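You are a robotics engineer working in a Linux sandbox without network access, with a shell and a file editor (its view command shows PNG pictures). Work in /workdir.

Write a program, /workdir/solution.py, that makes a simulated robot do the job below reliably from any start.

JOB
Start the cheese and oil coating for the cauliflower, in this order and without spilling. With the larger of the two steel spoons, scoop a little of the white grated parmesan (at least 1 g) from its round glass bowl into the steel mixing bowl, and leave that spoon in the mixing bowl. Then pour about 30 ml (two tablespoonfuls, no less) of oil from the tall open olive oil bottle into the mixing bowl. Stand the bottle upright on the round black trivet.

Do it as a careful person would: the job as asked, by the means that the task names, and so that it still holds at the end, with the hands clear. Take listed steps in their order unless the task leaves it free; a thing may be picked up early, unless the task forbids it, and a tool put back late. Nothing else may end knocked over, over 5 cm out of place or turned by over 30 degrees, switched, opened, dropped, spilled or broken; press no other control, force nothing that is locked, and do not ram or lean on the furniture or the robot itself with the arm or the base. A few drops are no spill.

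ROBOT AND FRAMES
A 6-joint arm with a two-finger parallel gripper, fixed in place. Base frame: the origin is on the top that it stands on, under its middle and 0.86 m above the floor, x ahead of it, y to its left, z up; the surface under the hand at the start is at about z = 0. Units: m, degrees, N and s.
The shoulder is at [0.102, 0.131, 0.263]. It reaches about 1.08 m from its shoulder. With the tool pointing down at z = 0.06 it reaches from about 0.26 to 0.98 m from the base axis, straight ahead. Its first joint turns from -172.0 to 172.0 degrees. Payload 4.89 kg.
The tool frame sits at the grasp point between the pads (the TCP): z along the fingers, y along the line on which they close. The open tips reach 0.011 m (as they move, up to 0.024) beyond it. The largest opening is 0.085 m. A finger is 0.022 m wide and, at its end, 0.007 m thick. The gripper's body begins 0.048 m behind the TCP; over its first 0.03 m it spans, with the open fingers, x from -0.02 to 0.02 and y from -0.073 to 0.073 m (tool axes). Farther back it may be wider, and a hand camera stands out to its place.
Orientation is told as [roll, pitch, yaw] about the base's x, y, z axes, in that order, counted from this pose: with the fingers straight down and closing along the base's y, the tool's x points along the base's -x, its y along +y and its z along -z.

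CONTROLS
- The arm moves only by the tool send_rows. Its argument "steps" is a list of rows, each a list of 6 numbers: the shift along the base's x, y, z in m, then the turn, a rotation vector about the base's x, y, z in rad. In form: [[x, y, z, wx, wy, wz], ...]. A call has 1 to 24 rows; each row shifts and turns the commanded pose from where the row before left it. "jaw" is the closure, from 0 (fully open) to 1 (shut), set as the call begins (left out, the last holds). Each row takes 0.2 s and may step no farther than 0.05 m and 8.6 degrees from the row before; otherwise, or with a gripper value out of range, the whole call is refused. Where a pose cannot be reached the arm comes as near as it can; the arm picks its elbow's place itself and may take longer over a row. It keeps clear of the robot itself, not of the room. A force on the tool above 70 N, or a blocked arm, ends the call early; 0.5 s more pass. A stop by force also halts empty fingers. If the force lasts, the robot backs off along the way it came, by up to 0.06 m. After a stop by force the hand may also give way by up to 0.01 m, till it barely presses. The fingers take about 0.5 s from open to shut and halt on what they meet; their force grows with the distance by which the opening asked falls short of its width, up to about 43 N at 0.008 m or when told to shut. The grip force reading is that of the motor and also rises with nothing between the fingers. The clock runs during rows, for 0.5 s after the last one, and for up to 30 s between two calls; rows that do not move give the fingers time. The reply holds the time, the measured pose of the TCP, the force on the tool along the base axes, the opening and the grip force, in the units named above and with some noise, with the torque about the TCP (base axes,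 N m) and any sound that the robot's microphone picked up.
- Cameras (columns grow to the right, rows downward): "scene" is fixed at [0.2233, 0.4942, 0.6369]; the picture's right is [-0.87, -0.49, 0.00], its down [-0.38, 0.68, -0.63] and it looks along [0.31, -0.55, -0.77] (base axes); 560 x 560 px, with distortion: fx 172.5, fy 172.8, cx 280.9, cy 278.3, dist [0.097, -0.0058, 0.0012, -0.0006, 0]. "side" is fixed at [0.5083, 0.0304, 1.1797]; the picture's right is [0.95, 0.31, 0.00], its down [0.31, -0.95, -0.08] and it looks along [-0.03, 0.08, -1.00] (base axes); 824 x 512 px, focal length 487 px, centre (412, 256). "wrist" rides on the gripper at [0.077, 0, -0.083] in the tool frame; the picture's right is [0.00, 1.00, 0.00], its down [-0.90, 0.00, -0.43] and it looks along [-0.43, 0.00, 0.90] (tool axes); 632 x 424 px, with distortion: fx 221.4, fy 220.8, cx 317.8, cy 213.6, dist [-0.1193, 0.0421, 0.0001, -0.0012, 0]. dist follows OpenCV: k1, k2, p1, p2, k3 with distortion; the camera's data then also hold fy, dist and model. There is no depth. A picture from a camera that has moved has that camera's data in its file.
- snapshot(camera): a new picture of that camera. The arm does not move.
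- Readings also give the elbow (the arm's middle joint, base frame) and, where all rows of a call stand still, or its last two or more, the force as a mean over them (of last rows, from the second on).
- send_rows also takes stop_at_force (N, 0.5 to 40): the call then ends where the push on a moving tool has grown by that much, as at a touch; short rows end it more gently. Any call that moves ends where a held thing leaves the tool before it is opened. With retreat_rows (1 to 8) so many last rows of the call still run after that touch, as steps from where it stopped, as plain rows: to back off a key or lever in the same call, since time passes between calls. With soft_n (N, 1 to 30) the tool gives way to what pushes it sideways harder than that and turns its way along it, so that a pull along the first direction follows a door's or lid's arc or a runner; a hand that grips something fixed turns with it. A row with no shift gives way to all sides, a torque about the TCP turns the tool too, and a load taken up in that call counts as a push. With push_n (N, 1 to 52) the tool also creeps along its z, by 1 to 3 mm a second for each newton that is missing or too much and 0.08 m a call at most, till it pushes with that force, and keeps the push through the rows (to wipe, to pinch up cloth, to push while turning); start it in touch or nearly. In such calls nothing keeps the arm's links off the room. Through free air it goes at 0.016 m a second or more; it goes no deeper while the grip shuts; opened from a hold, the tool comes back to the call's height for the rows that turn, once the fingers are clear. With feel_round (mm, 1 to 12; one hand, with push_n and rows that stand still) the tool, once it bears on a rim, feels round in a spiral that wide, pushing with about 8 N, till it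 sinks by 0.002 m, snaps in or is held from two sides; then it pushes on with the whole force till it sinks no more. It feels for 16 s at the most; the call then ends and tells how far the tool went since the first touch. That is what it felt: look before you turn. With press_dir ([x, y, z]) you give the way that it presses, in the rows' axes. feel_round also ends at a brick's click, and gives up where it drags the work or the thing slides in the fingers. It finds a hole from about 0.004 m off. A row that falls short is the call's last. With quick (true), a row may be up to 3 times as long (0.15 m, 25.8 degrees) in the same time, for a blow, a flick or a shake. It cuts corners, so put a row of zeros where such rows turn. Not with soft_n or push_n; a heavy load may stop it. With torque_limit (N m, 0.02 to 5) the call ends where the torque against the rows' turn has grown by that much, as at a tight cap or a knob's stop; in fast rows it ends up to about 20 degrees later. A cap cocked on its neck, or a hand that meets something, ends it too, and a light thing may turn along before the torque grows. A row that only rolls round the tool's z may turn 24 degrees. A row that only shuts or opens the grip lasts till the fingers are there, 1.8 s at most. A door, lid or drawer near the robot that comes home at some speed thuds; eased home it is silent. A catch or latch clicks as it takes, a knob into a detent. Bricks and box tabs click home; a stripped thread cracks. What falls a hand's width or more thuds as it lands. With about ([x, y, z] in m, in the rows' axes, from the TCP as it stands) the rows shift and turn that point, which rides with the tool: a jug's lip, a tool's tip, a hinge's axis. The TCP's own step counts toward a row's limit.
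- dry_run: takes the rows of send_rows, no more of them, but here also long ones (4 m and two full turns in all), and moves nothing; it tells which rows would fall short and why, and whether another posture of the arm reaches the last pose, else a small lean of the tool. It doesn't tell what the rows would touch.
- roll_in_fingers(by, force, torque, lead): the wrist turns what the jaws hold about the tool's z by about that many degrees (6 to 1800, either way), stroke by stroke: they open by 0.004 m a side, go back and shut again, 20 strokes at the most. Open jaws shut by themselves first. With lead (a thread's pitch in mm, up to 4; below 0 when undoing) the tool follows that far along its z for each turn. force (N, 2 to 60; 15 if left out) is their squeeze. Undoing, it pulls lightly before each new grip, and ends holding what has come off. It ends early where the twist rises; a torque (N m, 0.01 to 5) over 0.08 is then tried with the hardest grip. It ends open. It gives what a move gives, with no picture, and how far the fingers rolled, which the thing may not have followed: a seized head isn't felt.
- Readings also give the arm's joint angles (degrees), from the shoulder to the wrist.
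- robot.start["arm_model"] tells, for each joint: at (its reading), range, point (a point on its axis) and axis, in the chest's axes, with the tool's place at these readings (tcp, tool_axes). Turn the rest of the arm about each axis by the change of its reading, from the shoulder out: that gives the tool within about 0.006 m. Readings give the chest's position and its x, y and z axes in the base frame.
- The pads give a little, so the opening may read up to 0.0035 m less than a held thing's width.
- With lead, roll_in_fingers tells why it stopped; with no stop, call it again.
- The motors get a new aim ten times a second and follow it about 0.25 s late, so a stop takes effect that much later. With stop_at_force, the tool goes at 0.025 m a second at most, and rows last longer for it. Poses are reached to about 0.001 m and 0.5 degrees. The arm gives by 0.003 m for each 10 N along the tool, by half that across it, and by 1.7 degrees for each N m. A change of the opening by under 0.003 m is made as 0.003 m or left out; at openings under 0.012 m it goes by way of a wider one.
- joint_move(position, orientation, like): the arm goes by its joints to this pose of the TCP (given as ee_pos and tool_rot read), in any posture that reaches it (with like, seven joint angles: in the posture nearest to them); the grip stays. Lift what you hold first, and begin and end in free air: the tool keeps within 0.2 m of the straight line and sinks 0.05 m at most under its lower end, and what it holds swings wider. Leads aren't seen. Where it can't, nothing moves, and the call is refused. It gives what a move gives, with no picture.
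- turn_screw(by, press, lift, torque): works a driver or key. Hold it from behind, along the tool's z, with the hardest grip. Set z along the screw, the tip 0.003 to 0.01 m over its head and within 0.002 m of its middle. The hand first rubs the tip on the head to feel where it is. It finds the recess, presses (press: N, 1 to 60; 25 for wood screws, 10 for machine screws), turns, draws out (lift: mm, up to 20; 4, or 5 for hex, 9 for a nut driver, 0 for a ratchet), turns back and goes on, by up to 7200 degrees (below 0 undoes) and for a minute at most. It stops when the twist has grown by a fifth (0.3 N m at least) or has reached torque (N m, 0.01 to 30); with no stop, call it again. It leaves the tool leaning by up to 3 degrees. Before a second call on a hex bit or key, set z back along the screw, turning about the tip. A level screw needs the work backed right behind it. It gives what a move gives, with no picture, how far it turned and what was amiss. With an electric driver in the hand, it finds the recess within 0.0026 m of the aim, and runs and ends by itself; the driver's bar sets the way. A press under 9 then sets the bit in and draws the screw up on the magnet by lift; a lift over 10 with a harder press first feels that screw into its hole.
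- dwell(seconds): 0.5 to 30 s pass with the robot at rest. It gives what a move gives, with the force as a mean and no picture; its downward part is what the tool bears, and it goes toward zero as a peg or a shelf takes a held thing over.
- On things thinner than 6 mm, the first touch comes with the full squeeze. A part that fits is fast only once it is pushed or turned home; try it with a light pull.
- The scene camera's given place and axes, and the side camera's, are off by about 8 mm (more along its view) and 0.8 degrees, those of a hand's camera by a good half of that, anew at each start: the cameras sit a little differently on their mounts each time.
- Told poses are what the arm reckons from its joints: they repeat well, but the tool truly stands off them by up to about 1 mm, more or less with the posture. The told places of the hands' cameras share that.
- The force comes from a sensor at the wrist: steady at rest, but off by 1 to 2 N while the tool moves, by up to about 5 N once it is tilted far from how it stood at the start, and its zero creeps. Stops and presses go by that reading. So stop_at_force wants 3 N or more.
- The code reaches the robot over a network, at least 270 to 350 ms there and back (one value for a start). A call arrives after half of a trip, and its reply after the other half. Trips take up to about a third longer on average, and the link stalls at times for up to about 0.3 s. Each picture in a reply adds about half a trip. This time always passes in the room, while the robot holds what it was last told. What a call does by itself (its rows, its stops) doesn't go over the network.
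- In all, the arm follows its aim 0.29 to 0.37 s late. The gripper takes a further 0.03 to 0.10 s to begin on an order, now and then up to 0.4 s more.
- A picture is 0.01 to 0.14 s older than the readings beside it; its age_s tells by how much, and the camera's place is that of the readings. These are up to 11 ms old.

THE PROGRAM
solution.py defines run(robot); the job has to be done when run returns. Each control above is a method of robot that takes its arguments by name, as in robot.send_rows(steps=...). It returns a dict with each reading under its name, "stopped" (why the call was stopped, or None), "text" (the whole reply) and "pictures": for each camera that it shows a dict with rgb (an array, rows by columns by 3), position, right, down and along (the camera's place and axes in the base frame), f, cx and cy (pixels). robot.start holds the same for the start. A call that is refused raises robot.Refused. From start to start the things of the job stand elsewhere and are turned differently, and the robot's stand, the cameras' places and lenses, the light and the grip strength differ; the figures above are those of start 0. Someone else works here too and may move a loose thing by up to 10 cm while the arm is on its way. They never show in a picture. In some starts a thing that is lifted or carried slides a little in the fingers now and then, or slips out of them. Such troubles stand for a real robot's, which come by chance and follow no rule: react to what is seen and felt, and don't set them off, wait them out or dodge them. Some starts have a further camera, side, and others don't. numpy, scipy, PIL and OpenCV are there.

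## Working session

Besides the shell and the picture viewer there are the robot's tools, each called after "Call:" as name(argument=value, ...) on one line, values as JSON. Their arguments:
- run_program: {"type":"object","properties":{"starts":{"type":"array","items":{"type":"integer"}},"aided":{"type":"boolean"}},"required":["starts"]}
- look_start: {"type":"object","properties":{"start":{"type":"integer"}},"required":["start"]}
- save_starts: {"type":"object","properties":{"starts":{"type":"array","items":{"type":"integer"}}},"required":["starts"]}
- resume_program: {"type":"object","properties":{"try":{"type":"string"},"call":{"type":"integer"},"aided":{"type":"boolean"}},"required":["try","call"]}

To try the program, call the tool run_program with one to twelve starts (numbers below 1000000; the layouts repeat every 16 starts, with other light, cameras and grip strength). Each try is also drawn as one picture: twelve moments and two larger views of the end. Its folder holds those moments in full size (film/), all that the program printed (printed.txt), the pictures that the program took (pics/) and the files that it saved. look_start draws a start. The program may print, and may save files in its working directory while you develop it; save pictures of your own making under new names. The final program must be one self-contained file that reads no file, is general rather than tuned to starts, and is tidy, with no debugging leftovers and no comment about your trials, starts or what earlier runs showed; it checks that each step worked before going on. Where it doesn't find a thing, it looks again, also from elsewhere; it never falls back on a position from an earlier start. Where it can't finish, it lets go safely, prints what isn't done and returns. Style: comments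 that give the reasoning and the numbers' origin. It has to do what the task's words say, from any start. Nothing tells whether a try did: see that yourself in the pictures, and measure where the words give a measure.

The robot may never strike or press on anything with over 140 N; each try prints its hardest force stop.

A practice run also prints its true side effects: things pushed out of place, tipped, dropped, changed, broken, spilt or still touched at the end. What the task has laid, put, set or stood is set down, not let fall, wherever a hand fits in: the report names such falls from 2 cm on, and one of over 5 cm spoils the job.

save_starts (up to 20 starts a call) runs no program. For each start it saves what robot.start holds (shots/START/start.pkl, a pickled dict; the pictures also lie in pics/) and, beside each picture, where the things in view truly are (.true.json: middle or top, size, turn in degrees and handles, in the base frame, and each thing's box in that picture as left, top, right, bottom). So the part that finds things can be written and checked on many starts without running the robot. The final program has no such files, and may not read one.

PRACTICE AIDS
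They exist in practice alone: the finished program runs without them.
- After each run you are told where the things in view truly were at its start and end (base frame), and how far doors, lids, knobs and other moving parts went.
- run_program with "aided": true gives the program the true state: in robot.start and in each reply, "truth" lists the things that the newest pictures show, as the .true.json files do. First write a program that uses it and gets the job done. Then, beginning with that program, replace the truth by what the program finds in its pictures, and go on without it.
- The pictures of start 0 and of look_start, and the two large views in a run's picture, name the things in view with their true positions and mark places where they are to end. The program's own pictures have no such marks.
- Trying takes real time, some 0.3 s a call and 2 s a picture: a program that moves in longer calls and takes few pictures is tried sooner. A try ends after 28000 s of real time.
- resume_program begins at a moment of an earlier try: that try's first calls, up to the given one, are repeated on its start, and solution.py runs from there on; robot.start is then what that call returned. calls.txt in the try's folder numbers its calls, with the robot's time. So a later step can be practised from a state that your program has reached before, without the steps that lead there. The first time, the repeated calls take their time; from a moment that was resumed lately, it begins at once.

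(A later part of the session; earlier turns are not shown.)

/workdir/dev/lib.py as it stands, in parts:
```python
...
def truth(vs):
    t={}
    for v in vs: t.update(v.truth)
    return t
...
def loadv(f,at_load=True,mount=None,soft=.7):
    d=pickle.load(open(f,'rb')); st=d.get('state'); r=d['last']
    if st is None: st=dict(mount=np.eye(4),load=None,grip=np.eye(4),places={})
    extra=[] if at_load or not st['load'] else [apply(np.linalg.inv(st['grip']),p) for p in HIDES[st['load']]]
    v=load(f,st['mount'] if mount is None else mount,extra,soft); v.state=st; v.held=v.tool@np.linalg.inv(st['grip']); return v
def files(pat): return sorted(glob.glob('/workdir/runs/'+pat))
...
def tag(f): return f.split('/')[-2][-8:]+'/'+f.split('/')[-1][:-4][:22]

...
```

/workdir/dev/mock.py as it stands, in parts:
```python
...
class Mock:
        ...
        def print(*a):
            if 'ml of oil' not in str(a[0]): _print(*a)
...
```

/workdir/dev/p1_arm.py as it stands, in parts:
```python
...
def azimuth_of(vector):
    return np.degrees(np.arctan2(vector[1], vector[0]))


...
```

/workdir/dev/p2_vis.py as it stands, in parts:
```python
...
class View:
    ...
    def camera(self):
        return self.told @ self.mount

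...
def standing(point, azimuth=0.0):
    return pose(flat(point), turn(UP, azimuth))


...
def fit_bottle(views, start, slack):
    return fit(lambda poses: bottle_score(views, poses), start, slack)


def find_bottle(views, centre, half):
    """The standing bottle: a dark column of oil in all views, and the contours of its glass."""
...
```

```bash
cd /workdir/dev; sed -n 440,820p p3_job.py; cat wrap.py; cat x5.py
```

```text
    while True:
        if worker.cheese < ENOUGH:
            scoop(worker)
        azimuth = tip_out(worker)
        if worker.cheese >= ENOUGH:
            return leave_in_bowl(worker, azimuth)
        worker.arm.go(spoon_path(worker, 'mixing bowl', DUMP, azimuth)[::-1], speed=0.1)


def add_cheese(worker):
    # Utensils are laid out where the work is, so the search begins amid bowl, trivet and bottle.
    arm, around = worker.arm, np.mean([worker.place(name) for name in ('mixing bowl', 'trivet', 'bottle')], 0)
    for _ in range(2 * ATTEMPTS):
        try:
            if worker.load:                   # it sits badly: lay it down, to take it anew
                lay_spoon(worker)
            arm.grip(SPOON_OPENING)
            if 'spoon' in worker.places:
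                around = worker.place('spoon')
                arm.go([shifted(arm.aim, max(0.16 - arm.aim[2, 3], 0.02) * UP)], speed=0.08)
            if search_spoon(worker, around) != 'mixing bowl' or worker.cheese < ENOUGH:
                pick_spoon(worker)
                spoon_over(worker)
            return worker.done('spoon left in the bowl')
        except Mishap as mishap:
            print('Trying again:', mishap)
            if worker.still_holds():
                arm.follow([shifted(arm.aim, max(0.16 - arm.aim[2, 3], 0) * UP)], speed=0.08)
        finally:
            if worker.cheese >= ENOUGH:
                worker.done('cheese into the bowl')
    raise Trouble('the spoon keeps getting away')


# ---------------------------------------------------------------- the oil

# The pads take the bottle at its middle of mass, so that it does not twist in them; they can bear
# it 20 mm off. With the fingers dipped, the wrist clears the mixing bowl.
GRIP_HEIGHT, SLIDE = 0.12, 0.02
BODY_GAP = 0.055, 0.066                       # the opening round its 60 mm, with the give of the pads
FOOT_HEIGHT = 0.135                           # while pouring: the lower knuckle then clears the clutter
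SAFE_TILT = 77                                # oil that reaches the shoulder begins to run at 80 degrees
# The oil lies flat, and can be gauged, up to 7 degrees short of where it begins to run.
GAUGED_AT = np.array([-9.5, -8.5, -7.5])
WANTED, LEAST = 38.0, 34.5                    # ml: 30, and a margin for the gauge's error of about 3 ml


def search_bottle(worker):
    """Views from the left, the right and the middle give the bottle's place and how it is turned."""
    for attempt in range(3):
        views, radial = [], azimuth_of(worker.place('bottle') - SHOULDER)
        for aside in (40, -40, 0):
            for share, distance in product((1, 0.75, 0.5, 0.25), (0.43 + 0.05 * attempt, 0.5 + 0.05 * attempt)):
                axes = fingers_level(radial + share * aside, 50 - CAMERA_LEAN)
                sight = cos(50) * heading(radial + share * aside) - sin(50) * UP
                T = pose(worker.place('bottle') + 0.1 * UP - distance * sight - axes @ CAMERA, axes)
                if worker.room([T]) > 0.025 and worker.route(T):
                    worker.travel(T)
                    views.append(worker.look())
                    break
        bottle, score = find_bottle(views, worker.place('bottle'), SEARCH + 0.06 * attempt) if views else (None, 0)
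        if score > FINDERS['bottle'][1]:
            on_trivet = np.linalg.norm(bottle[:3, 3] - worker.place('trivet')) < TRIVET_RADIUS
            worker.places['bottle'] = shifted(bottle, on_trivet * TRIVET_HEIGHT * UP)
            return
    raise Trouble('no upright bottle was found')


def measure_bottle(worker):
    """Measure how the bottle sits in the pads. Tells whether they are seen and felt to hold its body."""
    worker.look()
    view = worker.view_of_load(softness=1.2)
    bottle, score = held_bottle(view, worker.held(), worker.grip[:3, 3])
    worker.grip = inverse(bottle) @ view.tool
    return score > STANDS and worker.arm.gap > BODY_GAP[0]


def check_bottle(worker):
    if not measure_bottle(worker) or abs(worker.grip[2, 3] - GRIP_HEIGHT) > SLIDE:
        raise Mishap('the bottle has slid in the fingers')


def bottle_grip(short=0.0, dip=10):
    """The held bottle's x axis is taken along the fingers, as its four faces are alike in shape."""
    return pose(GRIP_HEIGHT * UP - short * X, fingers_level(0, dip))


def approach(worker, option):
    """The tool's way to the bottle from 0.15 m off, a pose that turns it to face the hand, and the way up."""
    face, askew, short, dip = option
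    grasp, turned = (worker.places['bottle'] @ standing(np.zeros(3), face + by) @ bottle_grip(short, dip)
                     for by in (askew, 2 * askew))
    back = -flat(grasp[:3, 2])
    return [shifted(grasp, 0.11 * UP + 0.15 * back), *line(shifted(grasp, 0.03 * UP + 0.085 * back), grasp, 4), turned,
            shifted(grasp, 0.02 * UP), shifted(grasp, 0.11 * UP + 0.03 * back)]


def plan_grip(worker):
    """Which face the hand comes to, how far askew, how far short of the axis it stops, and its dip.

    The last three help at the edge of the arm's reach.
    """
    options = [(face, askew, short, dip) for face in (0, 90, 180, 270) for askew in range(-28, 29, 7)
               for short, dip in ((0, 10), (0.012, 10), (0.012, 0))]
    return worker.choose(options, lambda option: approach(worker, option),
                         lambda option: abs(option[1]) / 700 + option[2] - option[3] / 500, without=['bottle'])


def take_bottle(worker):
    arm, option = worker.arm, plan_grip(worker)
    for stage in (0, 1):                      # it may be moved meanwhile, so the hand looks twice as it nears
        worker.travel(approach(worker, option)[stage])
        bottle, score = fit_bottle([worker.look()], worker.places['bottle'], [0.002, 0.002, 0, 1, 0, 0])
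        if score < STANDS:
            raise Mishap('the bottle is no longer where it stood')
        worker.places['bottle'] = bottle
    _, *path, turned, raised, lifted = approach(worker, option)
    arm.go(path, speed=0.06)
    if option[1]:                             # friction would keep it askew in the pads, so it is turned where it stands
        arm.grip(0)
        arm.go([turned], spin=15)
        arm.grip(FULL_OPENING)
        arm.go(path[-1:], spin=15)
    worker.take('bottle', bottle_grip(*option[2:]), *BODY_GAP)
    arm.go([raised], speed=0.03)
    check_bottle(worker)
    arm.go([lifted], speed=0.08)
    check_bottle(worker)


def holding_bottle(worker, foot, azimuth, roll=0.0):
    """The tool's pose with the bottle's foot there, the fingers along the azimuth, rolled about them."""
    return pose(foot, turn(UP, azimuth) @ turn(X, roll)) @ worker.grip


def tilting(worker, way, tilts):
    """Tool poses that roll the bottle about its foot's height, the mouth staying over the bowl.

    The stream carries on a little, so the mouth stays 10 mm short of the middle.
    """
    azimuth, side, higher = way
    return [holding_bottle(worker, worker.place('mixing bowl') + (FOOT_HEIGHT + higher) * UP
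                           + (BOTTLE_HEIGHT + 0.01) * sin(tilt) * heading(azimuth + 90 * side), azimuth, side * tilt)
            for tilt in tilts]


def plan_pour(worker):
    """The way to tilt: the fingers' azimuth, the side, and how much higher it must be to clear the spoon."""
    radial = azimuth_of(worker.place('mixing bowl') - SHOULDER)
    ways = [(radial + by, side, higher) for by in range(-80, 81, 8) for side in (-1, 1) for higher in (0, 0.04)]
    return worker.choose(ways, lambda way: tilting(worker, way, range(0, 91, 10)),
                         lambda way: 1.5e-4 * abs(way[0] - radial) + 0.7 * way[2], floor=0)


def space_for_oil(worker):
    """Balls round all that taking the bottle and pouring will sweep, planned ahead on a copy of the worker."""
    ahead = copy(worker)
    ahead.arm, ahead.load = copy(worker.arm), None
    ahead.arm.posture, ahead.arm.gap = FLIPPED, FULL_OPENING
    ahead.route = lambda goal, onward: True   # the way there depends on where the arm will then be
    ahead.places = {name: T for name, T in worker.places.items() if name != 'spoon'}
    balls = [np.zeros((1, 4))]
    with suppress(NoRoom):                    # closer looks may still show a way
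        balls.append(ahead.swept(approach(ahead, plan_grip(ahead))))
    ahead.load, ahead.grip = 'bottle', bottle_grip()
    with suppress(NoRoom):
        balls.append(ahead.swept(tilting(ahead, plan_pour(ahead), range(0, 91, 10))))
    return np.vstack(balls)


def come_to_pour(worker):
    """Carry the bottle over the mixing bowl, and return the way to tilt it."""
    before = worker.place('mixing bowl')
    worker.locate('mixing bowl', tilting(worker, plan_pour(worker), [0])[0])
    if np.linalg.norm(worker.place('mixing bowl') - before) > 0.015:      # then the spoon has moved with it
        worker.places['spoon'] = leaning_spoon([worker.view], 'mixing bowl', worker.place('mixing bowl'))[0]
    way = plan_pour(worker)
    worker.travel(tilting(worker, way, [0])[0])
    return way


class Gauge:
    """Reads the oil in the tilted bottle at one pose of the tool, so that all readings err alike."""

    def __init__(self, worker, oil, stand):
        self.worker, self.oil, self.stand = worker, oil, stand
        self.prints = self.surface = None

    def read(self):
        """The ml in the bottle, or NaN if the oil's line does not show."""
        worker = self.worker
        worker.arm.go([self.stand], spin=10)
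        worker.look()
        view = worker.view_of_load()
        if self.prints is None:
            self.prints = contour_prints(view, worker.held()[None])
        else:
            worker.grip = inverse(track_bottle(view, worker.held(), worker.grip[:3, 3], self.prints)[0]) @ view.tool
        surface, score = oil_surface(view, worker.held(), self.surface)
        if score < OIL_SHOWS:
            return np.nan
        self.surface = surface
        return self.oil.volume(worker.held()[2, :3], surface)


def middle_of(readings):
    """The median of the readings that came to something."""
    if np.isnan(readings).all():
        raise Mishap("the oil's surface does not show")
    return np.nanmedian(readings)


def steady(gauges, earlier=0.0):
    """Readings that agree within 7 ml, or have fallen alike from earlier ones. They differ while the oil sways."""
    for _ in range(3):
        readings = np.array([gauge.read() for gauge in gauges])
        if np.ptp(readings - earlier) < 7:
            break
    return readings


def pour_portion(worker, way, oil, volume, portion):
    """One call times the flow exactly. Returns its seconds: 0.1 for each ml, and 0.8 while tilting in and out."""
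    still = round(portion / 2)
    seconds = 0.2 * still + 0.8
    top = oil.tilt_for(volume - oil.clinging - oil.head_for(portion, seconds))
    short = [7.5, 5, 2.5, 0.8, 0] + [0] * still + [0.8, 2.5, 5, 8.5, 12, 14]
    oil.before = volume
    if not worker.arm.send(tilting(worker, way, top - np.array(short))):
        raise Trouble('the arm did not follow the pour')
    worker.arm.rest(3.0)                      # for the oil to calm down
    return seconds


def pour_portions(worker, way, oil):
    """Pour in shrinking portions, for each may come out a third off, and gauge after each at three tilts."""
    worker.arm.go(tilting(worker, way, np.linspace(0, SAFE_TILT, 10)), speed=0.15, spin=25)
    check_bottle(worker)
    onset = oil.tilt_for(middle_of([Gauge(worker, oil, worker.arm.aim).read()]) - oil.clinging)
    gauges = [Gauge(worker, oil, stand) for stand in tilting(worker, way, onset + GAUGED_AT)]
    first = steady(gauges)
    volume = middle_of(first)
    oil.book(volume)                          # a mishap may have kept the last portion from being gauged
    for _ in range(ATTEMPTS):
        if oil.poured >= LEAST or not worker.still_there('mixing bowl'):
            return
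        if abs(worker.grip[2, 3] - GRIP_HEIGHT) > SLIDE:
            raise Mishap('the bottle has slid in the fingers')
        portion = np.clip(0.75 * (WANTED - oil.poured), 4, 20)
        seconds = pour_portion(worker, way, oil, volume, portion)
        volume = middle_of(first) + middle_of(steady(gauges, first) - first)
        oil.mend(oil.book(volume), portion, seconds)


def pour(worker, oil):
    arm = worker.arm
    for _ in range(3):
        way = come_to_pour(worker)
        try:
            pour_portions(worker, way, oil)
        finally:                              # whatever happened, the bottle comes upright
            arm.holding = False
            arm.go(tilting(worker, way, np.linspace(tilt_of(worker.held()), 0, 10)), speed=0.15, spin=25)
            arm.holding = True
        if oil.poured >= LEAST:
            return
    raise Trouble(f'only {oil.poured:.0f} ml of oil ran out')


def set_down(worker, bottle, doubt=0.0):
    """Lower the bottle to that pose till it bears, then open and draw back. Tells whether anything bore it.

    It may slide at any time, and may hang lower than reckoned by the doubt, so the hand feels its way.
    """
    arm, down = worker.arm, bottle @ worker.grip
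    worker.travel(shifted(down, (0.08 + doubt) * UP))
    if arm.follow([shifted(down, -0.008 * UP)], speed=0.012, stop_at_force=5):
        arm.go([shifted(down, 0.08 * UP)], speed=0.08)
        return False
    worker.let_go(FULL_OPENING)
    worker.places['bottle'] = bottle
    back_off(worker)
    return True


def put_back(worker):
    """Stand the bottle where it first stood. If its 7 N are off the hand and its foot bears, it stays there."""
    arm = worker.arm
    if arm.borne < worker.unladen + 3.5 and not arm.follow([shifted(arm.aim, -0.01 * UP)], speed=0.012, stop_at_force=5):
        worker.let_go(FULL_OPENING)
        return back_off(worker)
    doubt = 0 if measure_bottle(worker) else BOTTLE_HEIGHT - worker.grip[2, 3]
    arm.go([shifted(arm.aim, doubt * UP)], speed=0.08)
    if not set_down(worker, worker.homes['bottle'], doubt):
        raise Mishap('the bottle does not meet the table')


def back_off(worker):
    """Draw the open fingers away from the bottle."""
    arm = worker.arm
    arm.go([shifted(arm.aim, 0.03 * UP - 0.085 * flat(arm.aim[:3, 2]))], speed=0.06)


def set_on_trivet(worker):
    def on_trivet(azimuth):
        return pose(worker.place('trivet') + TRIVET_HEIGHT * UP, turn(UP, azimuth))

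    def descent(azimuth):
        down = on_trivet(azimuth) @ worker.grip
        return line(shifted(down, 0.08 * UP), down) + [shifted(down, 0.03 * UP - 0.085 * heading(azimuth))]

    def plan():
        radial = azimuth_of(worker.place('trivet') - SHOULDER)
        return worker.choose(radial + np.arange(-50, 51, 10), descent, lambda azimuth: 1e-4 * abs(azimuth - radial), floor=-1)

    for _ in range(3):
        worker.locate('trivet', descent(plan())[0])
        check_bottle(worker)
        if set_down(worker, on_trivet(plan())):
            break
    else:
        raise Trouble('the bottle does not meet the trivet')
    stands = fit_bottle([worker.look()], worker.places['bottle'], [0.002, 0.002, 0.002, 1, 0, 0])[1] > STANDS
    aim = worker.arm.aim
    worker.locate('trivet', aim, [fingers_level(azimuth_of(aim[:3, 2]), dip) for dip in (10, 25, 40)])
    if not stands or np.linalg.norm(worker.place('bottle') - worker.place('trivet')) > TRIVET_RADIUS - 0.045:
        raise Mishap('the bottle does not stand wholly on the trivet')


def add_oil(worker):
    arm, oil = worker.arm, Oil()
    arm.grip(FULL_OPENING)
    radial = azimuth_of(worker.place('bottle') - SHOULDER)
    worker.travel(pose(0.55 * heading(radial) + 0.45 * UP, fingers_down(radial)))
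    arm.change_posture(pose(0.62 * heading(radial) + 0.47 * UP, fingers_level(radial, 20)), FLIPPED)
    for _ in range(ATTEMPTS):
        try:
            if worker.load:                   # it has slid, and is to be taken anew
                put_back(worker)
            search_bottle(worker)
            take_bottle(worker)
            if oil.poured < LEAST:
                pour(worker, oil)
            worker.done('oil into the bowl')
            set_on_trivet(worker)
            return worker.done('bottle on the trivet')
        except Mishap as mishap:
            print('Trying again:', mishap)
            if not worker.still_holds():
                arm.grip(FULL_OPENING)
                back_off(worker)
    raise Trouble('the bottle keeps getting away')


def give_up(worker):
    """Put what is held back where it was taken from, or else straight down, and lift the hand clear."""
    arm = worker.arm
    if not worker.still_holds():
        return
    with suppress(Trouble):
        (lay_spoon if worker.load == 'spoon' else put_back)(worker)
    if worker.load:
        arm.holding = False
        arm.follow([shifted(arm.aim, -arm.aim[2, 3] * UP)], speed=0.012, stop_at_force=4)
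        worker.let_go(min(arm.gap + 0.024, FULL_OPENING))
    arm.go([shifted(arm.aim, 0.02 * UP - 0.06 * arm.aim[:3, 2])], speed=0.06)


def run(robot):
    worker = Worker(robot)
    try:
        worker.survey()
        add_cheese(worker)
        add_oil(worker)
    except (Trouble, robot.Refused) as trouble:
        print(f"Stopped: {trouble}. Not done: {', '.join(worker.todo)}.")
        try:
            give_up(worker)
        except (Trouble, robot.Refused) as trouble:
            print(f'The hand could not be cleared: {trouble}.')


# ---- DEV WRAPPER
import builtins, pickle, sys as _sys, time as _time, warnings, traceback as _tb
warnings.filterwarnings('ignore')
np.set_printoptions(precision=4, suppress=True, linewidth=200)
_L = open('log.txt', 'w'); _T0 = _time.time()
def log(*a): builtins.print(*a, file=_L, flush=True)
def print(*a): log('PRINT', *a); builtins.print(*a)
def _who():
    f = _sys._getframe(2); names = []
    while f: names.append(f.f_code.co_name); f = f.f_back
    return [n for n in names if n not in ('g', 'look', 'send', 'follow', 'go', 'w', 'look_at', '_run_code', 'rest', 'measure_bottle', 'run', '<module>')][:2]
_NAMES = {'mixing bowl': 'small mixing bowl', 'parmesan': 'parmesan bowl', 'trivet': 'trivet', 'bottle': 'olive oil bottle', 'spoon': 'spoon', 'cauliflower': 'cauliflower'}
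class _Proxy:
    def __init__(s, r): s._r = r; s.start = r.start; s.Refused = r.Refused; s.n = 0; s.last = r.start; s.truth = {}; s._t(r.start); pickle.dump(dict(r.start, last={a: b for a, b in r.start.items() if a not in ('pictures', 'truth')}), open('v000_start.pkl', 'wb'))
    def _t(s, rep):
        for t in rep.get('truth', []):
            o = s.truth.get(t['name'])
            if o and t['name'] in ('small mixing bowl', 'parmesan bowl', 'trivet', 'cauliflower') and np.linalg.norm(np.subtract(o['centre'], t['centre'])) > 0.002: log('   !!MOVED', t['name'], o['centre'], t['centre'])
            s.truth[t['name']] = t
    def __getattr__(s, name):
        f = getattr(s._r, name)
        def g(**k):
            s.n += 1; who = _who()
            try: rep = f(**k)
            except s._r.Refused as e:
                log('#%d %s REFUSED %s' % (s.n, name, e)); raise
            s._t(rep)
            if name == 'snapshot':
                d = dict(rep); d['last'] = {a: b for a, b in s.last.items() if a not in ('pictures', 'truth')}
                d['state'] = dict(mount=WORKER.mount.copy(), load=WORKER.load, grip=WORKER.grip.copy(), places=dict(WORKER.places))
                pickle.dump(d, open('v%03d_%s.pkl' % (s.n, '-'.join(who)), 'wb')); log('#%d snap %s' % (s.n, who))
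            elif name == 'dry_run':
                if 'would fall short' in rep: log('#%d DRY %s %s' % (s.n, who, rep['text'][:200].replace('\n', ' ')))
            elif 'ee_pos' in rep:
                s.last = rep
                log('#%d %s %s%s t=%.1f real=%d p=%s q=%s F=%s gap=%s %s %s' % (s.n, who[0], name[:5], len(k['steps']) if 'steps' in k else '', rep['time'], _time.time() - _T0, rep['ee_pos'], [int(x) for x in rep['joint angles']], rep.get('mean force', rep['force']), rep['finger_gap'], rep['stopped'] or '', rep.get('sound', '')))
            return rep
        return g
def _vs(name, T):
    t = PROXY.truth.get(_NAMES[name])
    if not t: return str(T[:3, 3])
    c = apply(T, np.array([0, 0, t['size'][2] / 2]))
    e = Rotation.from_matrix(T[:3, :3]).as_euler('ZYX', degrees=True)
    return '%s err=%s yaw %.0f/%s pitch,roll %.0f,%.0f/%s' % (np.round(T[:3, 3], 3), np.round(1000 * (c - t['centre'])).astype(int), e[0], t.get('yaw'), e[1], e[2], t.get('tilt'))
_depth = [0]
def _spy(f, name, label):
    def w(*a, **k):
        t = _time.process_time(); _depth[0] += 1
        try: r = f(*a, **k)
        finally: _depth[0] -= 1
        if _depth[0] == 0:
            if name is None: log('   ', label, np.round(r, 4))
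            else:
                for T, sc in (r[:2] if isinstance(r, list) else [r]): log('   ', label, '%.2f' % sc, _vs(a[1] if name == 'RIM' else name, T), 'cpu %.1f' % (_time.process_time() - t))
        return r
    return w
for _n in list(FINDERS): FINDERS[_n] = (_spy(FINDERS[_n][0], _n, 'find ' + _n), FINDERS[_n][1])
for _f, _n in (('fit_spoon', 'spoon'), ('fit_bottle', 'bottle'), ('find_bottle', 'bottle'), ('lying_spoons', 'spoon'), ('leaning_spoon', 'spoon'), ('find_cauliflower', 'cauliflower'), ('oil_surface', None), ('held_bottle', 'bottle'), ('track_bottle', 'bottle'), ('heap_on', None), ('calibrate', None), ('held_spoon', 'spoon'), ('spoon_in_space', 'spoon'), ('fit_rim', 'RIM')):
    if _f in globals(): globals()[_f] = _spy(globals()[_f], _n, _f)
_init, _choose = Worker.__init__, Worker.choose
def _init2(s, robot):
    global WORKER
    WORKER = s; _init(s, robot)
def _choose2(s, options, path_of, *a, **r):
    o = _choose(s, options, path_of, *a, **r); log('    choose', o, 'room %.3f' % s.room(path_of(o), **{k: v for k, v in r.items() if k != 'cost'})); return o
Worker.__init__, Worker.choose = _init2, _choose2
_gread, _mend, _gspoon, _tip = Gauge.read, Oil.mend, gauge_spoon, tip_out
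def _gread2(s):
    v = _gread(s); log('    VOLUME %.1f tilt %.2f grip %s' % (v, tilt_of(s.worker.held()), np.round(s.worker.grip[:3, 3] * 1000, 1))); return v
def _mend2(s, m, e, t):
    _mend(s, m, e, t); log('    PORTION measured %.1f expected %.1f poured %.1f clinging %.1f' % (m, e, s.poured, s.clinging))
def gauge_spoon(w):
    g = _gspoon(w); d, a = apart(w.grip, SPOON_GRIP); log('    GRAMS %.2f off %.1f mm %.1f deg' % (g, 1000 * d, a)); return g
def tip_out(w):
    a = _tip(w); log('    CHEESE %.2f' % w.cheese); return a
Oil.mend, Gauge.read = _mend2, _gread2
import os as _os
START = int(_os.getcwd().split('start')[-1].split('/')[0] or 0) if 'start' in _os.getcwd() else 0
#EXTRA
_run = run
def run(robot):
    global PROXY
    PROXY = _Proxy(robot)
    try: _run(PROXY)
    except Exception: log(_tb.format_exc()); raise
    log('mount', WORKER.mount[:3, 3] * 1000)
add_cheese = lambda w: None
_pour = pour
def pour(w, oil):
    SIZES['real'] = SIZES['mixing bowl']; w.places['real'] = w.places['mixing bowl']; w.places['mixing bowl'] = w.places['trivet']
    w.still_there = lambda n: True
    global come_to_pour
    def come_to_pour(w):
        way = plan_pour(w); w.travel(tilting(w, way, [0])[0]); return way
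    try: _pour(w, oil)
    finally:
        w.places['mixing bowl'] = w.places.pop('real'); print('measured', round(oil.poured, 1))
    raise Trouble('done')
```

```bash
cd /workdir/dev; cat lg.sh; for s in 268 269 270 271 272 273 274 275 276 277 278 279; do echo "== $s"; grep -E "VOLUME|PORTION" ../runs/021_start$s/log.txt | awk '{ if ($1=="VOLUME") printf "%s@%s ", $2, substr($4,1,4); else printf "\n  P %s/%s c%s | ", $3,$5,$9 }'; echo; done
```

```text
#!/bin/bash
# lg.sh RUNDIR [from] [to]: compact log
sed -n "${2:-1},${3:-9999}p" $1/log.txt | sed -E 's/ q=\[[^]]*\]//; s/ real=[0-9]+//; s/ cpu [0-9.]+//; s/send_//; s/pitch,roll/pr/; s/  +/ /g' | grep -vE "^#[0-9]+ (travel|survey) .*gap=[0-9.]+ *$|snap \['survey" | cut -c1-${4:-150}
== 268
356.8@77.0 357.7@75.1 354.0@75.9 357.7@77.0 332.0@75.1 334.4@76.0 332.4@77.0 
  P 25.3/20.0 c39.2 | 325.5@74.9 322.2@76.1 324.4@77.0 
  P 6.9/9.5 c44.1 | 321.4@74.9 322.9@76.1 321.4@77.2 
  P 4.0/4.3 c44.9 | 
== 269
304.3@76.8 302.4@77.0 303.6@78.0 304.2@78.9 276.5@76.6 275.7@77.7 277.6@78.9 
  P 26.6/20.0 c37.8 | 253.1@76.8 258.2@78.0 263.6@78.9 255.2@77.0 265.2@77.7 266.0@78.8 259.7@77.1 258.7@78.1 264.4@79.1 
  P 16.1/8.6 c25.0 | 
== 270
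360.5@76.7 357.9@75.1 373.4@75.8 374.7@76.8 372.9@75.1 376.4@76.0 376.7@76.7 355.8@75.0 354.9@75.8 360.7@76.9 
  P 17.2/20.0 c48.3 | 342.0@74.8 343.9@76.0 346.3@76.7 
  P 13.8/15.6 c50.8 | 337.3@75.0 335.5@75.8 328.0@76.7 338.6@75.2 338.2@75.6 331.3@76.9 337.2@75.0 336.2@75.8 339.8@76.9 
  P 6.0/5.3 c49.2 | 
== 271
299.4@76.8 302.7@76.9 297.5@77.7 297.4@78.9 280.2@77.0 276.6@78.0 279.8@78.8 
  P 20.9/20.0 c44.0 | 264.9@77.0 266.4@77.9 265.0@78.9 
  P 11.6/12.8 c45.9 | 266.6@77.1 261.8@78.0 266.0@79.0 
  P 3.2/4.1 c48.9 | 
== 272
310.2@76.8 311.5@76.7 313.3@77.6 310.7@78.4 290.6@76.6 290.7@77.6 289.3@78.5 
  P 21.3/20.0 c43.5 | 274.4@76.4 277.0@77.6 274.7@78.5 
  P 15.0/12.5 c39.8 | 
== 273
313.9@76.9 313.4@76.3 311.8@77.3 316.1@78.6 295.0@76.3 293.9@77.5 291.1@78.4 297.8@76.5 297.9@77.4 295.7@78.4 
  P 15.6/20.0 c50.2 | 280.7@76.3 278.6@77.3 281.8@78.4 
  P 17.6/16.8 c49.2 | 277.2@76.3 274.5@77.3 278.6@78.4 
  P 4.1/4.0 c48.8 | 
== 274
309.1@77.0 306.8@76.6 309.6@77.4 308.4@78.7 288.6@76.6 289.0@77.6 289.9@78.5 
  P 18.4/20.0 c46.8 | 268.0@76.6 278.3@77.5 271.1@78.8 272.3@76.7 268.5@77.8 272.9@78.8 
  P 17.0/14.7 c43.7 | 
== 275
387.6@76.9 386.7@74.2 388.6@75.1 388.5@76.0 376.9@74.2 375.8@74.9 375.8@76.0 
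  P 12.7/20.0 c54.0 | 352.3@74.3 351.8@75.1 355.5@76.1 
  P 21.7/19.0 c50.7 | 346.3@74.2 351.5@75.2 350.8@76.1 
  P 3.2/4.0 c53.2 | 
== 276
376.7@76.8 373.4@74.5 377.6@75.4 376.7@76.4 363.0@74.4 363.5@75.3 367.0@76.2 
  P 10.4/20.0 c57.1 | 354.2@74.5 357.6@75.2 349.7@76.5 351.8@74.5 350.0@75.5 350.8@76.4 
  P 15.5/20.0 c62.5 | 344.5@74.4 341.3@75.4 344.1@76.3 343.2@74.5 343.8@75.4 341.3@76.4 
  P 7.8/9.1 c64.8 | 339.2@74.2 335.6@75.6 340.2@76.6 344.4@74.5 338.9@75.7 340.9@76.6 340.9@74.3 339.7@75.4 340.7@76.2 
  P 2.3/4.0 c70.8 | 
== 277
291.4@77.2 293.8@77.2 292.0@78.2 297.3@79.2 272.1@77.3 268.7@78.3 273.4@79.3 
  P 23.3/20.0 c41.4 | 257.0@77.3 255.6@78.2 264.2@79.2 
  P 13.1/11.1 c38.1 | 
== 278
326.9@77.0 325.1@76.3 322.6@76.9 325.7@78.1 315.9@75.9 316.0@76.9 316.7@78.1 
  P 9.0/20.0 c59.2 | 298.6@76.1 302.7@77.0 303.8@78.0 
  P 12.9/20.0 c67.9 | 295.4@76.1 296.9@77.0 294.2@78.0 
  P 7.8/12.1 c75.2 | 283.1@76.2 284.2@77.1 287.2@78.1 
  P 8.8/6.3 c69.6 | 
== 279
301.9@76.7 301.2@76.9 300.9@77.8 304.2@78.9 275.1@76.6 285.5@77.6 285.1@78.9 283.5@76.6 287.2@77.6 283.9@78.8 
  P 17.8/20.0 c47.6 | 259.8@76.6 271.7@77.7 276.9@78.7 274.0@76.8 279.1@77.5 274.9@78.6 279.1@76.8 281.4@77.8 278.9@78.6 
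  P 4.3/15.2 c65.2 | 261.2@76.6 267.3@77.5 257.5@78.7 249.4@76.6 258.0@77.5 258.8@78.7 266.2@76.7 261.8@77.6 255.8@78.7 
  P 17.0/11.9 c57.9 | 
```

```bash
cd /workdir/dev; cat g1.py; cat g0.py | head -60
```

```text
from g0 import *
def track(view,last,pads,prints,slack):
    score=lambda poses:(contour_prints(view,poses)*prints).sum((1,2))/(prints**2).sum()
    slides=all_moves(x=np.arange(-3,4)/1000,z=np.arange(-10,5)/1000,pitch=(-3,-1.5,0,1.5,3),pivot=pads)
    return fit_best(score,last@slides,slack,pads)[0]
R={}
for s,(t,c,A,B) in DS.items():
    v=loadv(c,soft=1.2); g=v.state['grip']; T,_=held_bottle(v,v.held,g[:3,3]); G1=np.linalg.inv(T)@v.tool
    # square start: nominal spin and y
    e=Rotation.from_matrix(g[:3,:3]).as_matrix(); dip=np.degrees(np.arcsin(-g[2,2])); G0=pose([g[0,3],0,g[2,3]],fingers_level(0,dip)); last=v.tool@np.linalg.inv(G0)
    sc=lambda poses:bottle_score([v],poses)-10*strayed(poses,last,G0[:3,3])
    T2,_=fit(sc,last,[.001,.001,.002,0,1,0],G0[:3,3]); G2=np.linalg.inv(T2)@v.tool
    R[s]={}
    for name,G,slack in (('now',G1,[.0005,0,.0005,.5,.7,0]),('nospin',G2,[.0005,0,.0005,0,.7,0]),('nospin+y',G2,[.0005,.0003,.0005,0,.7,0]),('fixed',G2,None)):
        P=[]
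        for fa,fb in zip(A,B):
            a,b=loadv(fa),loadv(fb); Ta=a.tool@np.linalg.inv(G); Tb=b.tool@np.linalg.inv(G)
            if slack: Tb=track(b,Tb,G[:3,3],contour_prints(a,Ta[None]),slack)
            P.append((Ta,Tb))
        R[s][name]=P
pickle.dump(R,open('/tmp/g1.pkl','wb'))
print(' '*14,*DS)
for name in R[268]:
    E=[]
    for s,(t,c,A,B) in DS.items():
        e=[]
        for fa,fb,(Ta,Tb) in zip(A,B,R[s][name]):
            sa,_=oil_surface(loadv(fa),Ta); sb,_=oil_surface(loadv(fb),Tb,sa-.002); e.append(t-O.volume(Ta[2,:3],sa)+O.volume(Tb[2,:3],sb))
        E.append(e)
    rep(name,E)
from lib import *
import re
TRUE={268:38,269:43,270:41,271:34,272:35,273:43,274:42,276:39,277:37,278:43,279:52}
T19={244:34,245:31,246:38,248:28,249:38,250:42,251:32,252:31,254:46,255:37}
def dataset():
    """start -> (truth, check file, [first 3], [last 3])"""
    out={}
    for s,t in TRUE.items():
        d='021_start%d'%s; fs=files(d+'/v*read*'); L=open('/workdir/runs/'+d+'/log.txt').read()
        n0=int(re.search(r'#(\d+) pour_portion ',L).group(1)); num=lambda f:int(f.split('/')[-1][1:4])
        out[s]=(t,files(d+'/v*check_bottle-pour_p*')[-1],[f for f in fs if num(f)<n0][-3:],fs[-3:])
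    D=pickle.load(open('/tmp/flat.pkl','rb'))
    for s,t in T19.items():
        d={n:f for ss,n,f,T in D if ss==s}; out[s]=(t,d['A1'],[d['A%d'%k] for k in range(3)],[d['B%d'%k] for k in range(3)])
    return out
DS=dataset(); O=Oil()
def rep(name,E):
    E=np.array(E); m=np.median(E,1); print('%-14s'%name,' '.join('%+3.0f'%x for x in m),'| mean %.1f sd %.1f within %.1f'%(m.mean(),m.std(),np.median(np.ptp(E,axis=1))),flush=True)
```

```bash
cd /workdir/dev; for s in 270 275 279 269; do echo "== $s"; grep -E "oil_surface|VOLUME|PORTION" ../runs/021_start$s/log.txt | awk '{ if ($1=="oil_surface") sc=$NF; else if ($1=="VOLUME") printf "%s(%s) ", $2, substr(sc,1,4); else printf "\n"}'; echo; done; cat lib.py; ls ../runs/021_start275 | head -50
```

```text
== 270
360.5(0.73) 357.9(0.80) 373.4(0.87) 374.7(0.87) 372.9(0.87) 376.4(0.88) 376.7(0.88) 355.8(0.83) 354.9(0.84) 360.7(0.85) 
342.0(0.82) 343.9(0.81) 346.3(0.83) 
337.3(0.81) 335.5(0.81) 328.0(0.79) 338.6(]) 338.2(]) 331.3(0.82) 337.2(0.81) 336.2(0.81) 339.8(0.83) 

== 275
387.6(0.90) 386.7(0.88) 388.6(0.91) 388.5(0.89) 376.9(0.80) 375.8(0.80) 375.8(0.76) 
352.3(0.83) 351.8(0.87) 355.5(]) 
346.3(0.81) 351.5(0.85) 350.8(0.87) 

== 279
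301.9(0.76) 301.2(0.81) 300.9(0.82) 304.2(0.82) 275.1(0.72) 285.5(]) 285.1(0.82) 283.5(0.75) 287.2(]) 283.9(0.81) 
259.8(]) 271.7(0.74) 276.9(0.78) 274.0(0.72) 279.1(0.71) 274.9(0.79) 279.1(0.73) 281.4(0.79) 278.9(]) 
261.2(]) 267.3(0.71) 257.5(0.71) 249.4(0.62) 258.0(0.72) 258.8(0.74) 266.2(0.60) 261.8(0.71) 255.8(0.74) 

== 269
304.3(0.81) 302.4(0.82) 303.6(0.80) 304.2(]) 276.5(0.53) 275.7(0.66) 277.6(]) 
253.1(0.50) 258.2(0.56) 263.6(0.69) 255.2(0.47) 265.2(0.57) 266.0(0.68) 259.7(0.52) 258.7(0.58) 264.4(0.74) 

import pickle,glob,sys,time,warnings,os
warnings.filterwarnings('ignore')
exec(open('/workdir/dev/p1_arm.py').read()+open('/workdir/dev/p2_vis.py').read())
np.set_printoptions(precision=4, suppress=True, linewidth=200)
sys.path.insert(0,'/workdir/dev'); from mos import mosaic
def tool_of(r): return pose(r['ee_pos'],Rotation.from_euler('xyz', r['tool_rot'], degrees=True).as_matrix() @ TOOL_AT_ZERO)
def load(f,mount,extra=(),soft=.7):
    d=pickle.load(open(f,'rb')); r=d['last']
    v=View(d['pictures']['wrist'],mount,tool_of(r),hand_parts(r['finger_gap'])+list(extra),soft); v.truth={t['name']:t for t in d.get('truth',[])}; v.file=f; v.last=r
    return v
def views(d,tag,mount): return [load(f,mount) for f in sorted(glob.glob(d+'/v*_'+tag+'.pkl'))]
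def truth(vs):
    t={}
    for v in vs: t.update(v.truth)
    return t
DIRS=sorted(glob.glob('/workdir/runs/01[23]_start*'))
def mount_of(d):
    f=d+'/mount.npy'
    if not os.path.exists(f):
        m=np.eye(4); calibrate(views(d,'survey',m),m); np.save(f,m)
    return np.load(f)
def bgr(v): return v.rgb[:,:,::-1].astype(np.uint8).copy()
def show(ims,cols,sc=1,names=None): cv2.imwrite('/workdir/pics/m.png',mosaic(ims,cols,sc,names))
def dots(im,px,col=(0,0,255),sc=1):
    for p in px.reshape(-1,2): cv2.circle(im,(int((p[0]+.5)*sc*16-8),int((p[1]+.5)*sc*16-8)),12,col,-1,cv2.LINE_AA,4)
    return im
def loadv(f,at_load=True,mount=None,soft=.7):
    d=pickle.load(open(f,'rb')); st=d.get('state'); r=d['last']
    if st is None: st=dict(mount=np.eye(4),load=None,grip=np.eye(4),places={})
    extra=[] if at_load or not st['load'] else [apply(np.linalg.inv(st['grip']),p) for p in HIDES[st['load']]]
    v=load(f,st['mount'] if mount is None else mount,extra,soft); v.state=st; v.held=v.tool@np.linalg.inv(st['grip']); return v
def files(pat): return sorted(glob.glob('/workdir/runs/'+pat))
def crop(v,x0,x1,y0,y1,sc,marks=()):
    im=cv2.resize(bgr(v)[y0:y1,x0:x1],None,fx=sc,fy=sc,interpolation=cv2.INTER_CUBIC)
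    for px,col in marks: dots(im,px-[x0,y0],col,sc)
    return im
def tag(f): return f.split('/')[-2][-8:]+'/'+f.split('/')[-1][:-4][:22]

def serr(T,v,name='spoon'):
    t=v.truth.get(name)
    if not t: return '-'
    e=Rotation.from_matrix(T[:3,:3]).as_euler('ZYX',degrees=True)
    return 'err%s ypr %.0f,%.0f,%.0f/%s,%s'%(np.round(1e3*(apply(T,np.array([0,0,t['size'][2]/2 if name!='spoon' else .009]))-t['centre'])).astype(int),*e,t.get('yaw'),t.get('tilt'))
calls.txt
film
film.png
log.txt
pics
printed.txt
solution.py
v000_start.pkl
v001___init__-_init2.pkl
v003_survey-_run_module_as_main.pkl
v006_survey-_run_module_as_main.pkl
v009_survey-_run_module_as_main.pkl
v012_survey-_run_module_as_main.pkl
v015_survey-_run_module_as_main.pkl
v018_survey-_run_module_as_main.pkl
v021_survey-_run_module_as_main.pkl
v029_search_bottle-add_oil.pkl
v033_search_bottle-add_oil.pkl
v037_search_bottle-add_oil.pkl
v041_take_bottle-add_oil.pkl
v044_take_bottle-add_oil.pkl
v048_check_bottle-take_bottle.pkl
v050_check_bottle-take_bottle.pkl
v055_check_bottle-pour_portions.pkl
v057_read-_gread2.pkl
v059_read-_gread2.pkl
v061_read-_gread2.pkl
v063_read-_gread2.pkl
v067_read-_gread2.pkl
v069_read-_gread2.pkl
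v071_read-_gread2.pkl
v075_read-_gread2.pkl
v077_read-_gread2.pkl
v079_read-_gread2.pkl
v083_read-_gread2.pkl
v085_read-_gread2.pkl
v087_read-_gread2.pkl
v090_put_back-give_up.pkl
```

```bash
cd /workdir/dev; ./lg.sh ../runs/021_start278 | grep -nE "take_bottle|PRINT|put_back|back_off|held_bottle|fit_bottle|find_bottle|choose|take |grip " | head -90 | cut -c1-170
```

```text
8:#22 grip 2 t=40.3 p=[0.1713, -0.4696, 0.4304] F=[-0.51, -0.78, -0.63] gap=0.0853 
13: find_bottle 0.92 [0.845 0.031 0. ] err=[ 0 -1 0] yaw -12/-105.0 pr 0,0/0
14: choose (0, 0, 0, 10) room 0.040
15:#41 snap ['take_bottle', 'add_oil']
16: fit_bottle 0.62 [0.848 0.03 0. ] err=[ 3 -2 0] yaw -12/-105.0 pr 0,0/0
17:#44 snap ['take_bottle', 'add_oil']
18: fit_bottle 0.59 [0.848 0.031 0. ] err=[ 3 -1 0] yaw -10/-105.0 pr 0,0/0
19:#45 take_bottle 10 t=75.4 p=[0.8485, 0.0307, 0.1198] F=[1.2, 0.0, -0.2] gap=0.0853 
20:#46 grip 2 t=77.7 p=[0.8481, 0.0308, 0.1198] F=[1.06, 0.37, -0.24] gap=0.0626 
21:#47 take_bottle 6 t=79.9 p=[0.8481, 0.0301, 0.1397] F=[0.7, -0.1, -7.5] gap=0.0626 
22:#48 snap ['check_bottle', 'take_bottle']
23: held_bottle 0.37 [0.854 0.029 0.021] err=[ 2 -1 1] yaw -12/-104.0 pr -3,0/0
24:#49 take_bottle 8 t=83.8 p=[0.8201, 0.0354, 0.2313] F=[1.4, -0.8, 1.0] gap=0.0392 stopped in row 8: the held thing left the tool; the commanded pose i
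25:PRINT Trying again: the held thing slipped out of the fingers
27:#51 put_back 7 t=87.5 p=[0.8213, 0.035, 0.2346] F=[1.7, -1.1, 1.7] gap=0.0356 stopped in row 4: the force on the tool changed by as much as was asked;
28:#52 grip 2 t=89.3 p=[0.8199, 0.0357, 0.2333] F=[0.79, 0.09, -1.04] gap=0.085 
29:#53 back_off 10 t=92.3 p=[0.7373, 0.0509, 0.2632] F=[1.0, 0.0, -1.3] gap=0.085 
33: find_bottle 0.80 [0.835 0.031 0. ] err=[-1 -1 0] yaw 15/-101.0 pr 0,0/0
34: choose (0, 0, 0, 10) room 0.040
35:#69 snap ['take_bottle', 'add_oil']
36: fit_bottle 0.45 [0.839 0.031 0. ] err=[ 3 -1 0] yaw 14/-101.0 pr 0,0/0
37:#72 snap ['take_bottle', 'add_oil']
38: fit_bottle 0.42 [0.838 0.035 0. ] err=[2 3 0] yaw 14/-101.0 pr 0,0/0
39:#73 take_bottle 10 t=118.4 p=[0.8364, 0.0355, 0.1188] F=[1.6, -0.5, -1.5] gap=0.085 
40:#74 grip 2 t=120.7 p=[0.8367, 0.035, 0.1198] F=[2.15, -1.47, 1.0] gap=0.0695 
41:PRINT Trying again: the fingers shut to 70 mm, which is not the bottle
43:#76 grip 2 t=124.3 p=[0.8365, 0.035, 0.1187] F=[1.61, 0.16, -0.42] gap=0.0853 
44:#77 back_off 10 t=127.4 p=[0.7557, 0.0146, 0.1495] F=[2.0, -0.1, -1.2] gap=0.0853 
48: find_bottle 0.84 [0.836 0.032 0. ] err=[-1 -1 0] yaw 14/-99.0 pr 0,0/0
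49: choose (0, 0, 0, 10) room 0.040
50:#93 snap ['take_bottle', 'add_oil']
51: fit_bottle 0.43 [0.836 0.031 0. ] err=[-1 -2 0] yaw 14/-99.0 pr 0,0/0
52:#96 snap ['take_bottle', 'add_oil']
53: fit_bottle 0.46 [0.83 0.033 0. ] err=[-7 0 0] yaw 17/-99.0 pr 0,0/0
54:#97 take_bottle 10 t=152.8 p=[0.8286, 0.033, 0.1189] F=[2.3, -0.1, -0.6] gap=0.0853 
55:#98 grip 2 t=154.4 p=[0.8285, 0.0325, 0.1194] F=[2.21, -1.12, 1.7] gap=0.0695 
56:PRINT Trying again: the fingers shut to 70 mm, which is not the bottle
58:#100 grip 2 t=158.0 p=[0.8287, 0.0326, 0.1185] F=[2.06, -0.03, -0.44] gap=0.0853 
59:#101 back_off 10 t=161.1 p=[0.7491, 0.0089, 0.1492] F=[1.3, 0.2, -0.8] gap=0.0853 
63: find_bottle 0.95 [0.837 0.032 0. ] err=[ 0 -2 0] yaw -3/-98.0 pr 0,0/0
64: choose (0, 0, 0, 10) room 0.040
65:#117 snap ['take_bottle', 'add_oil']
66: fit_bottle 0.61 [0.839 0.032 0. ] err=[ 2 -2 0] yaw -4/-98.0 pr 0,0/0
67:#120 snap ['take_bottle', 'add_oil']
68: fit_bottle 0.56 [0.839 0.033 0. ] err=[ 2 -1 0] yaw -3/-98.0 pr 0,0/0
69:#121 take_bottle 10 t=186.7 p=[0.8383, 0.0333, 0.1191] F=[1.1, 0.0, -0.9] gap=0.0853 
70:#122 grip 2 t=188.5 p=[0.8383, 0.0332, 0.1193] F=[1.18, -0.22, -0.86] gap=0.0634 
71:#123 take_bottle 6 t=190.8 p=[0.8379, 0.0331, 0.1389] F=[1.3, 0.1, -7.8] gap=0.0634 
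72:#124 snap ['check_bottle', 'take_bottle']
73: held_bottle 0.42 [0.841 0.032 0.02 ] err=[ 0 -1 1] yaw -0/-97.0 pr -1,-0/0
74:#125 take_bottle 8 t=194.9 p=[0.8089, 0.0346, 0.2287] F=[1.1, -0.5, -8.1] gap=0.0634 
75:#126 snap ['check_bottle', 'take_bottle']
76: held_bottle 0.42 [0.811 0.034 0.11 ] err=[ 0 -1 1] yaw -0/-97.0 pr -1,-0/0
77: choose (np.float64(1.5177697967160952), -1, 0) room 0.028
80: held_bottle 0.36 [ 0.663 -0.104 0.132] err=[ 1 -3 -2] yaw -1/-114.0 pr 1,-77/77
84: VOLUME 326.9 tilt 77.03 grip [ 0.4 -1.1 123.1]
88: VOLUME 325.1 tilt 76.35 grip [ 0.4 -1.1 123.1]
92: VOLUME 322.6 tilt 76.98 grip [ 0.4 -1.1 123.1]
96: VOLUME 325.7 tilt 78.15 grip [ 0.4 -1.1 123.1]
103: VOLUME 315.9 tilt 75.95 grip [ 0. -1.1 123.1]
108: VOLUME 316.0 tilt 76.94 grip [ 0.6 -1.1 122.9]
113: VOLUME 316.7 tilt 78.11 grip [ 0.3 -1.1 123.3]
121: VOLUME 298.6 tilt 76.13 grip [ 0.3 -1.1 123.1]
126: VOLUME 302.7 tilt 77.09 grip [ 0.5 -1.1 123. ]
131: VOLUME 303.8 tilt 78.05 grip [ 0.2 -1.1 123.1]
139: VOLUME 295.4 tilt 76.11 grip [ 0.1 -1.1 123. ]
144: VOLUME 296.9 tilt 77.01 grip [ 0.8 -1.1 123.1]
149: VOLUME 294.2 tilt 78.03 grip [ 0.4 -1.1 123.3]
157: VOLUME 283.1 tilt 76.24 grip [ 1.3 -1.1 123.2]
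162: VOLUME 284.2 tilt 77.14 grip [ 0.7 -1.1 122.8]
167: VOLUME 287.2 tilt 78.18 grip [ 0. -1.1 123.2]
170:PRINT measured 38.5
171:PRINT Stopped: done. Not done: cheese into the bowl, spoon left in the bowl, oil into the bowl, bottle on the trivet.
173:#174 snap ['put_back', 'give_up']
174: held_bottle 0.42 [0.665 0.188 0.136] err=[ 0 -1 0] yaw 0/-92.0 pr -2,-0/0
175:#175 put_back 3 t=295.2 p=[0.6608, 0.1884, 0.2583] F=[1.61, -0.55, -7.64] gap=0.0612 
178:#180 grip 2 t=310.1 p=[0.8472, 0.031, 0.1259] F=[0.68, 0.1, -1.56] gap=0.085 
179:#181 back_off 10 t=313.2 p=[0.7658, 0.047, 0.156] F=[1.7, 0.4, -1.2] gap=0.085 
```

```bash
cd /workdir/dev; ls ../runs/021_start278 | grep search; cat > t60.py <<'E'
from lib import *
fs=files('021_start278/v*search_bottle*')
for k in range(0,len(fs),3):
    vs=[loadv(f) for f in fs[k:k+3]]
    t=truth(vs)['olive oil bottle']; c=np.array(t['centre'])
    print([tag(f)[9:14] for f in fs[k:k+3]], t['yaw'], [int(azimuth_of(c-v.camera[:3,3])) for v in vs])
    out=[]
    for az in range(-45,45,5):
        T,s=fit_bottle(vs,standing(c,az),[.002,.002,0,0,0,0]); out.append('%d:%.2f'%(az,s))
    print(' '.join(out))
    T,s=find_bottle(vs,c*[1,1,0],.13); print(azimuth_of(T[:3,0]),s)
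E
python3 t60.py
```

```text
v029_search_bottle-add_oil.pkl
v033_search_bottle-add_oil.pkl
v037_search_bottle-add_oil.pkl
v057_search_bottle-add_oil.pkl
v061_search_bottle-add_oil.pkl
v065_search_bottle-add_oil.pkl
v081_search_bottle-add_oil.pkl
v085_search_bottle-add_oil.pkl
v089_search_bottle-add_oil.pkl
v105_search_bottle-add_oil.pkl
v109_search_bottle-add_oil.pkl
v113_search_bottle-add_oil.pkl
['v029_', 'v033_', 'v037_'] -105.0 [31, -38, 1]
-45:0.27 -40:0.28 -35:0.29 -30:0.35 -25:0.39 -20:0.44 -15:0.46 -10:0.45 -5:0.41 0:0.39 5:0.36 10:0.33 15:0.33 20:0.32 25:0.31 30:0.28 35:0.28 40:0.26
77.72451625556835 0.9202589
['v057_', 'v061_', 'v065_'] -101.0 [30, -37, 1]
-45:0.29 -40:0.27 -35:0.28 -30:0.32 -25:0.36 -20:0.41 -15:0.44 -10:0.47 -5:0.45 0:0.43 5:0.39 10:0.35 15:0.34 20:0.31 25:0.28 30:0.29 35:0.29 40:0.30
-9.652891412067698 0.9362606
['v081_', 'v085_', 'v089_'] -99.0 [31, -38, 1]
-45:0.26 -40:0.26 -35:0.27 -30:0.32 -25:0.37 -20:0.41 -15:0.44 -10:0.47 -5:0.47 0:0.44 5:0.40 10:0.38 15:0.36 20:0.33 25:0.30 30:0.27 35:0.28 40:0.26
-2.1516816455897962 0.91220313
['v105_', 'v109_', 'v113_'] -98.0 [31, -37, 1]
-45:0.27 -40:0.25 -35:0.27 -30:0.30 -25:0.34 -20:0.38 -15:0.43 -10:0.47 -5:0.47 0:0.47 5:0.42 10:0.37 15:0.37 20:0.33 25:0.28 30:0.28 35:0.29 40:0.28
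-7.436228007431445 0.9436116
```

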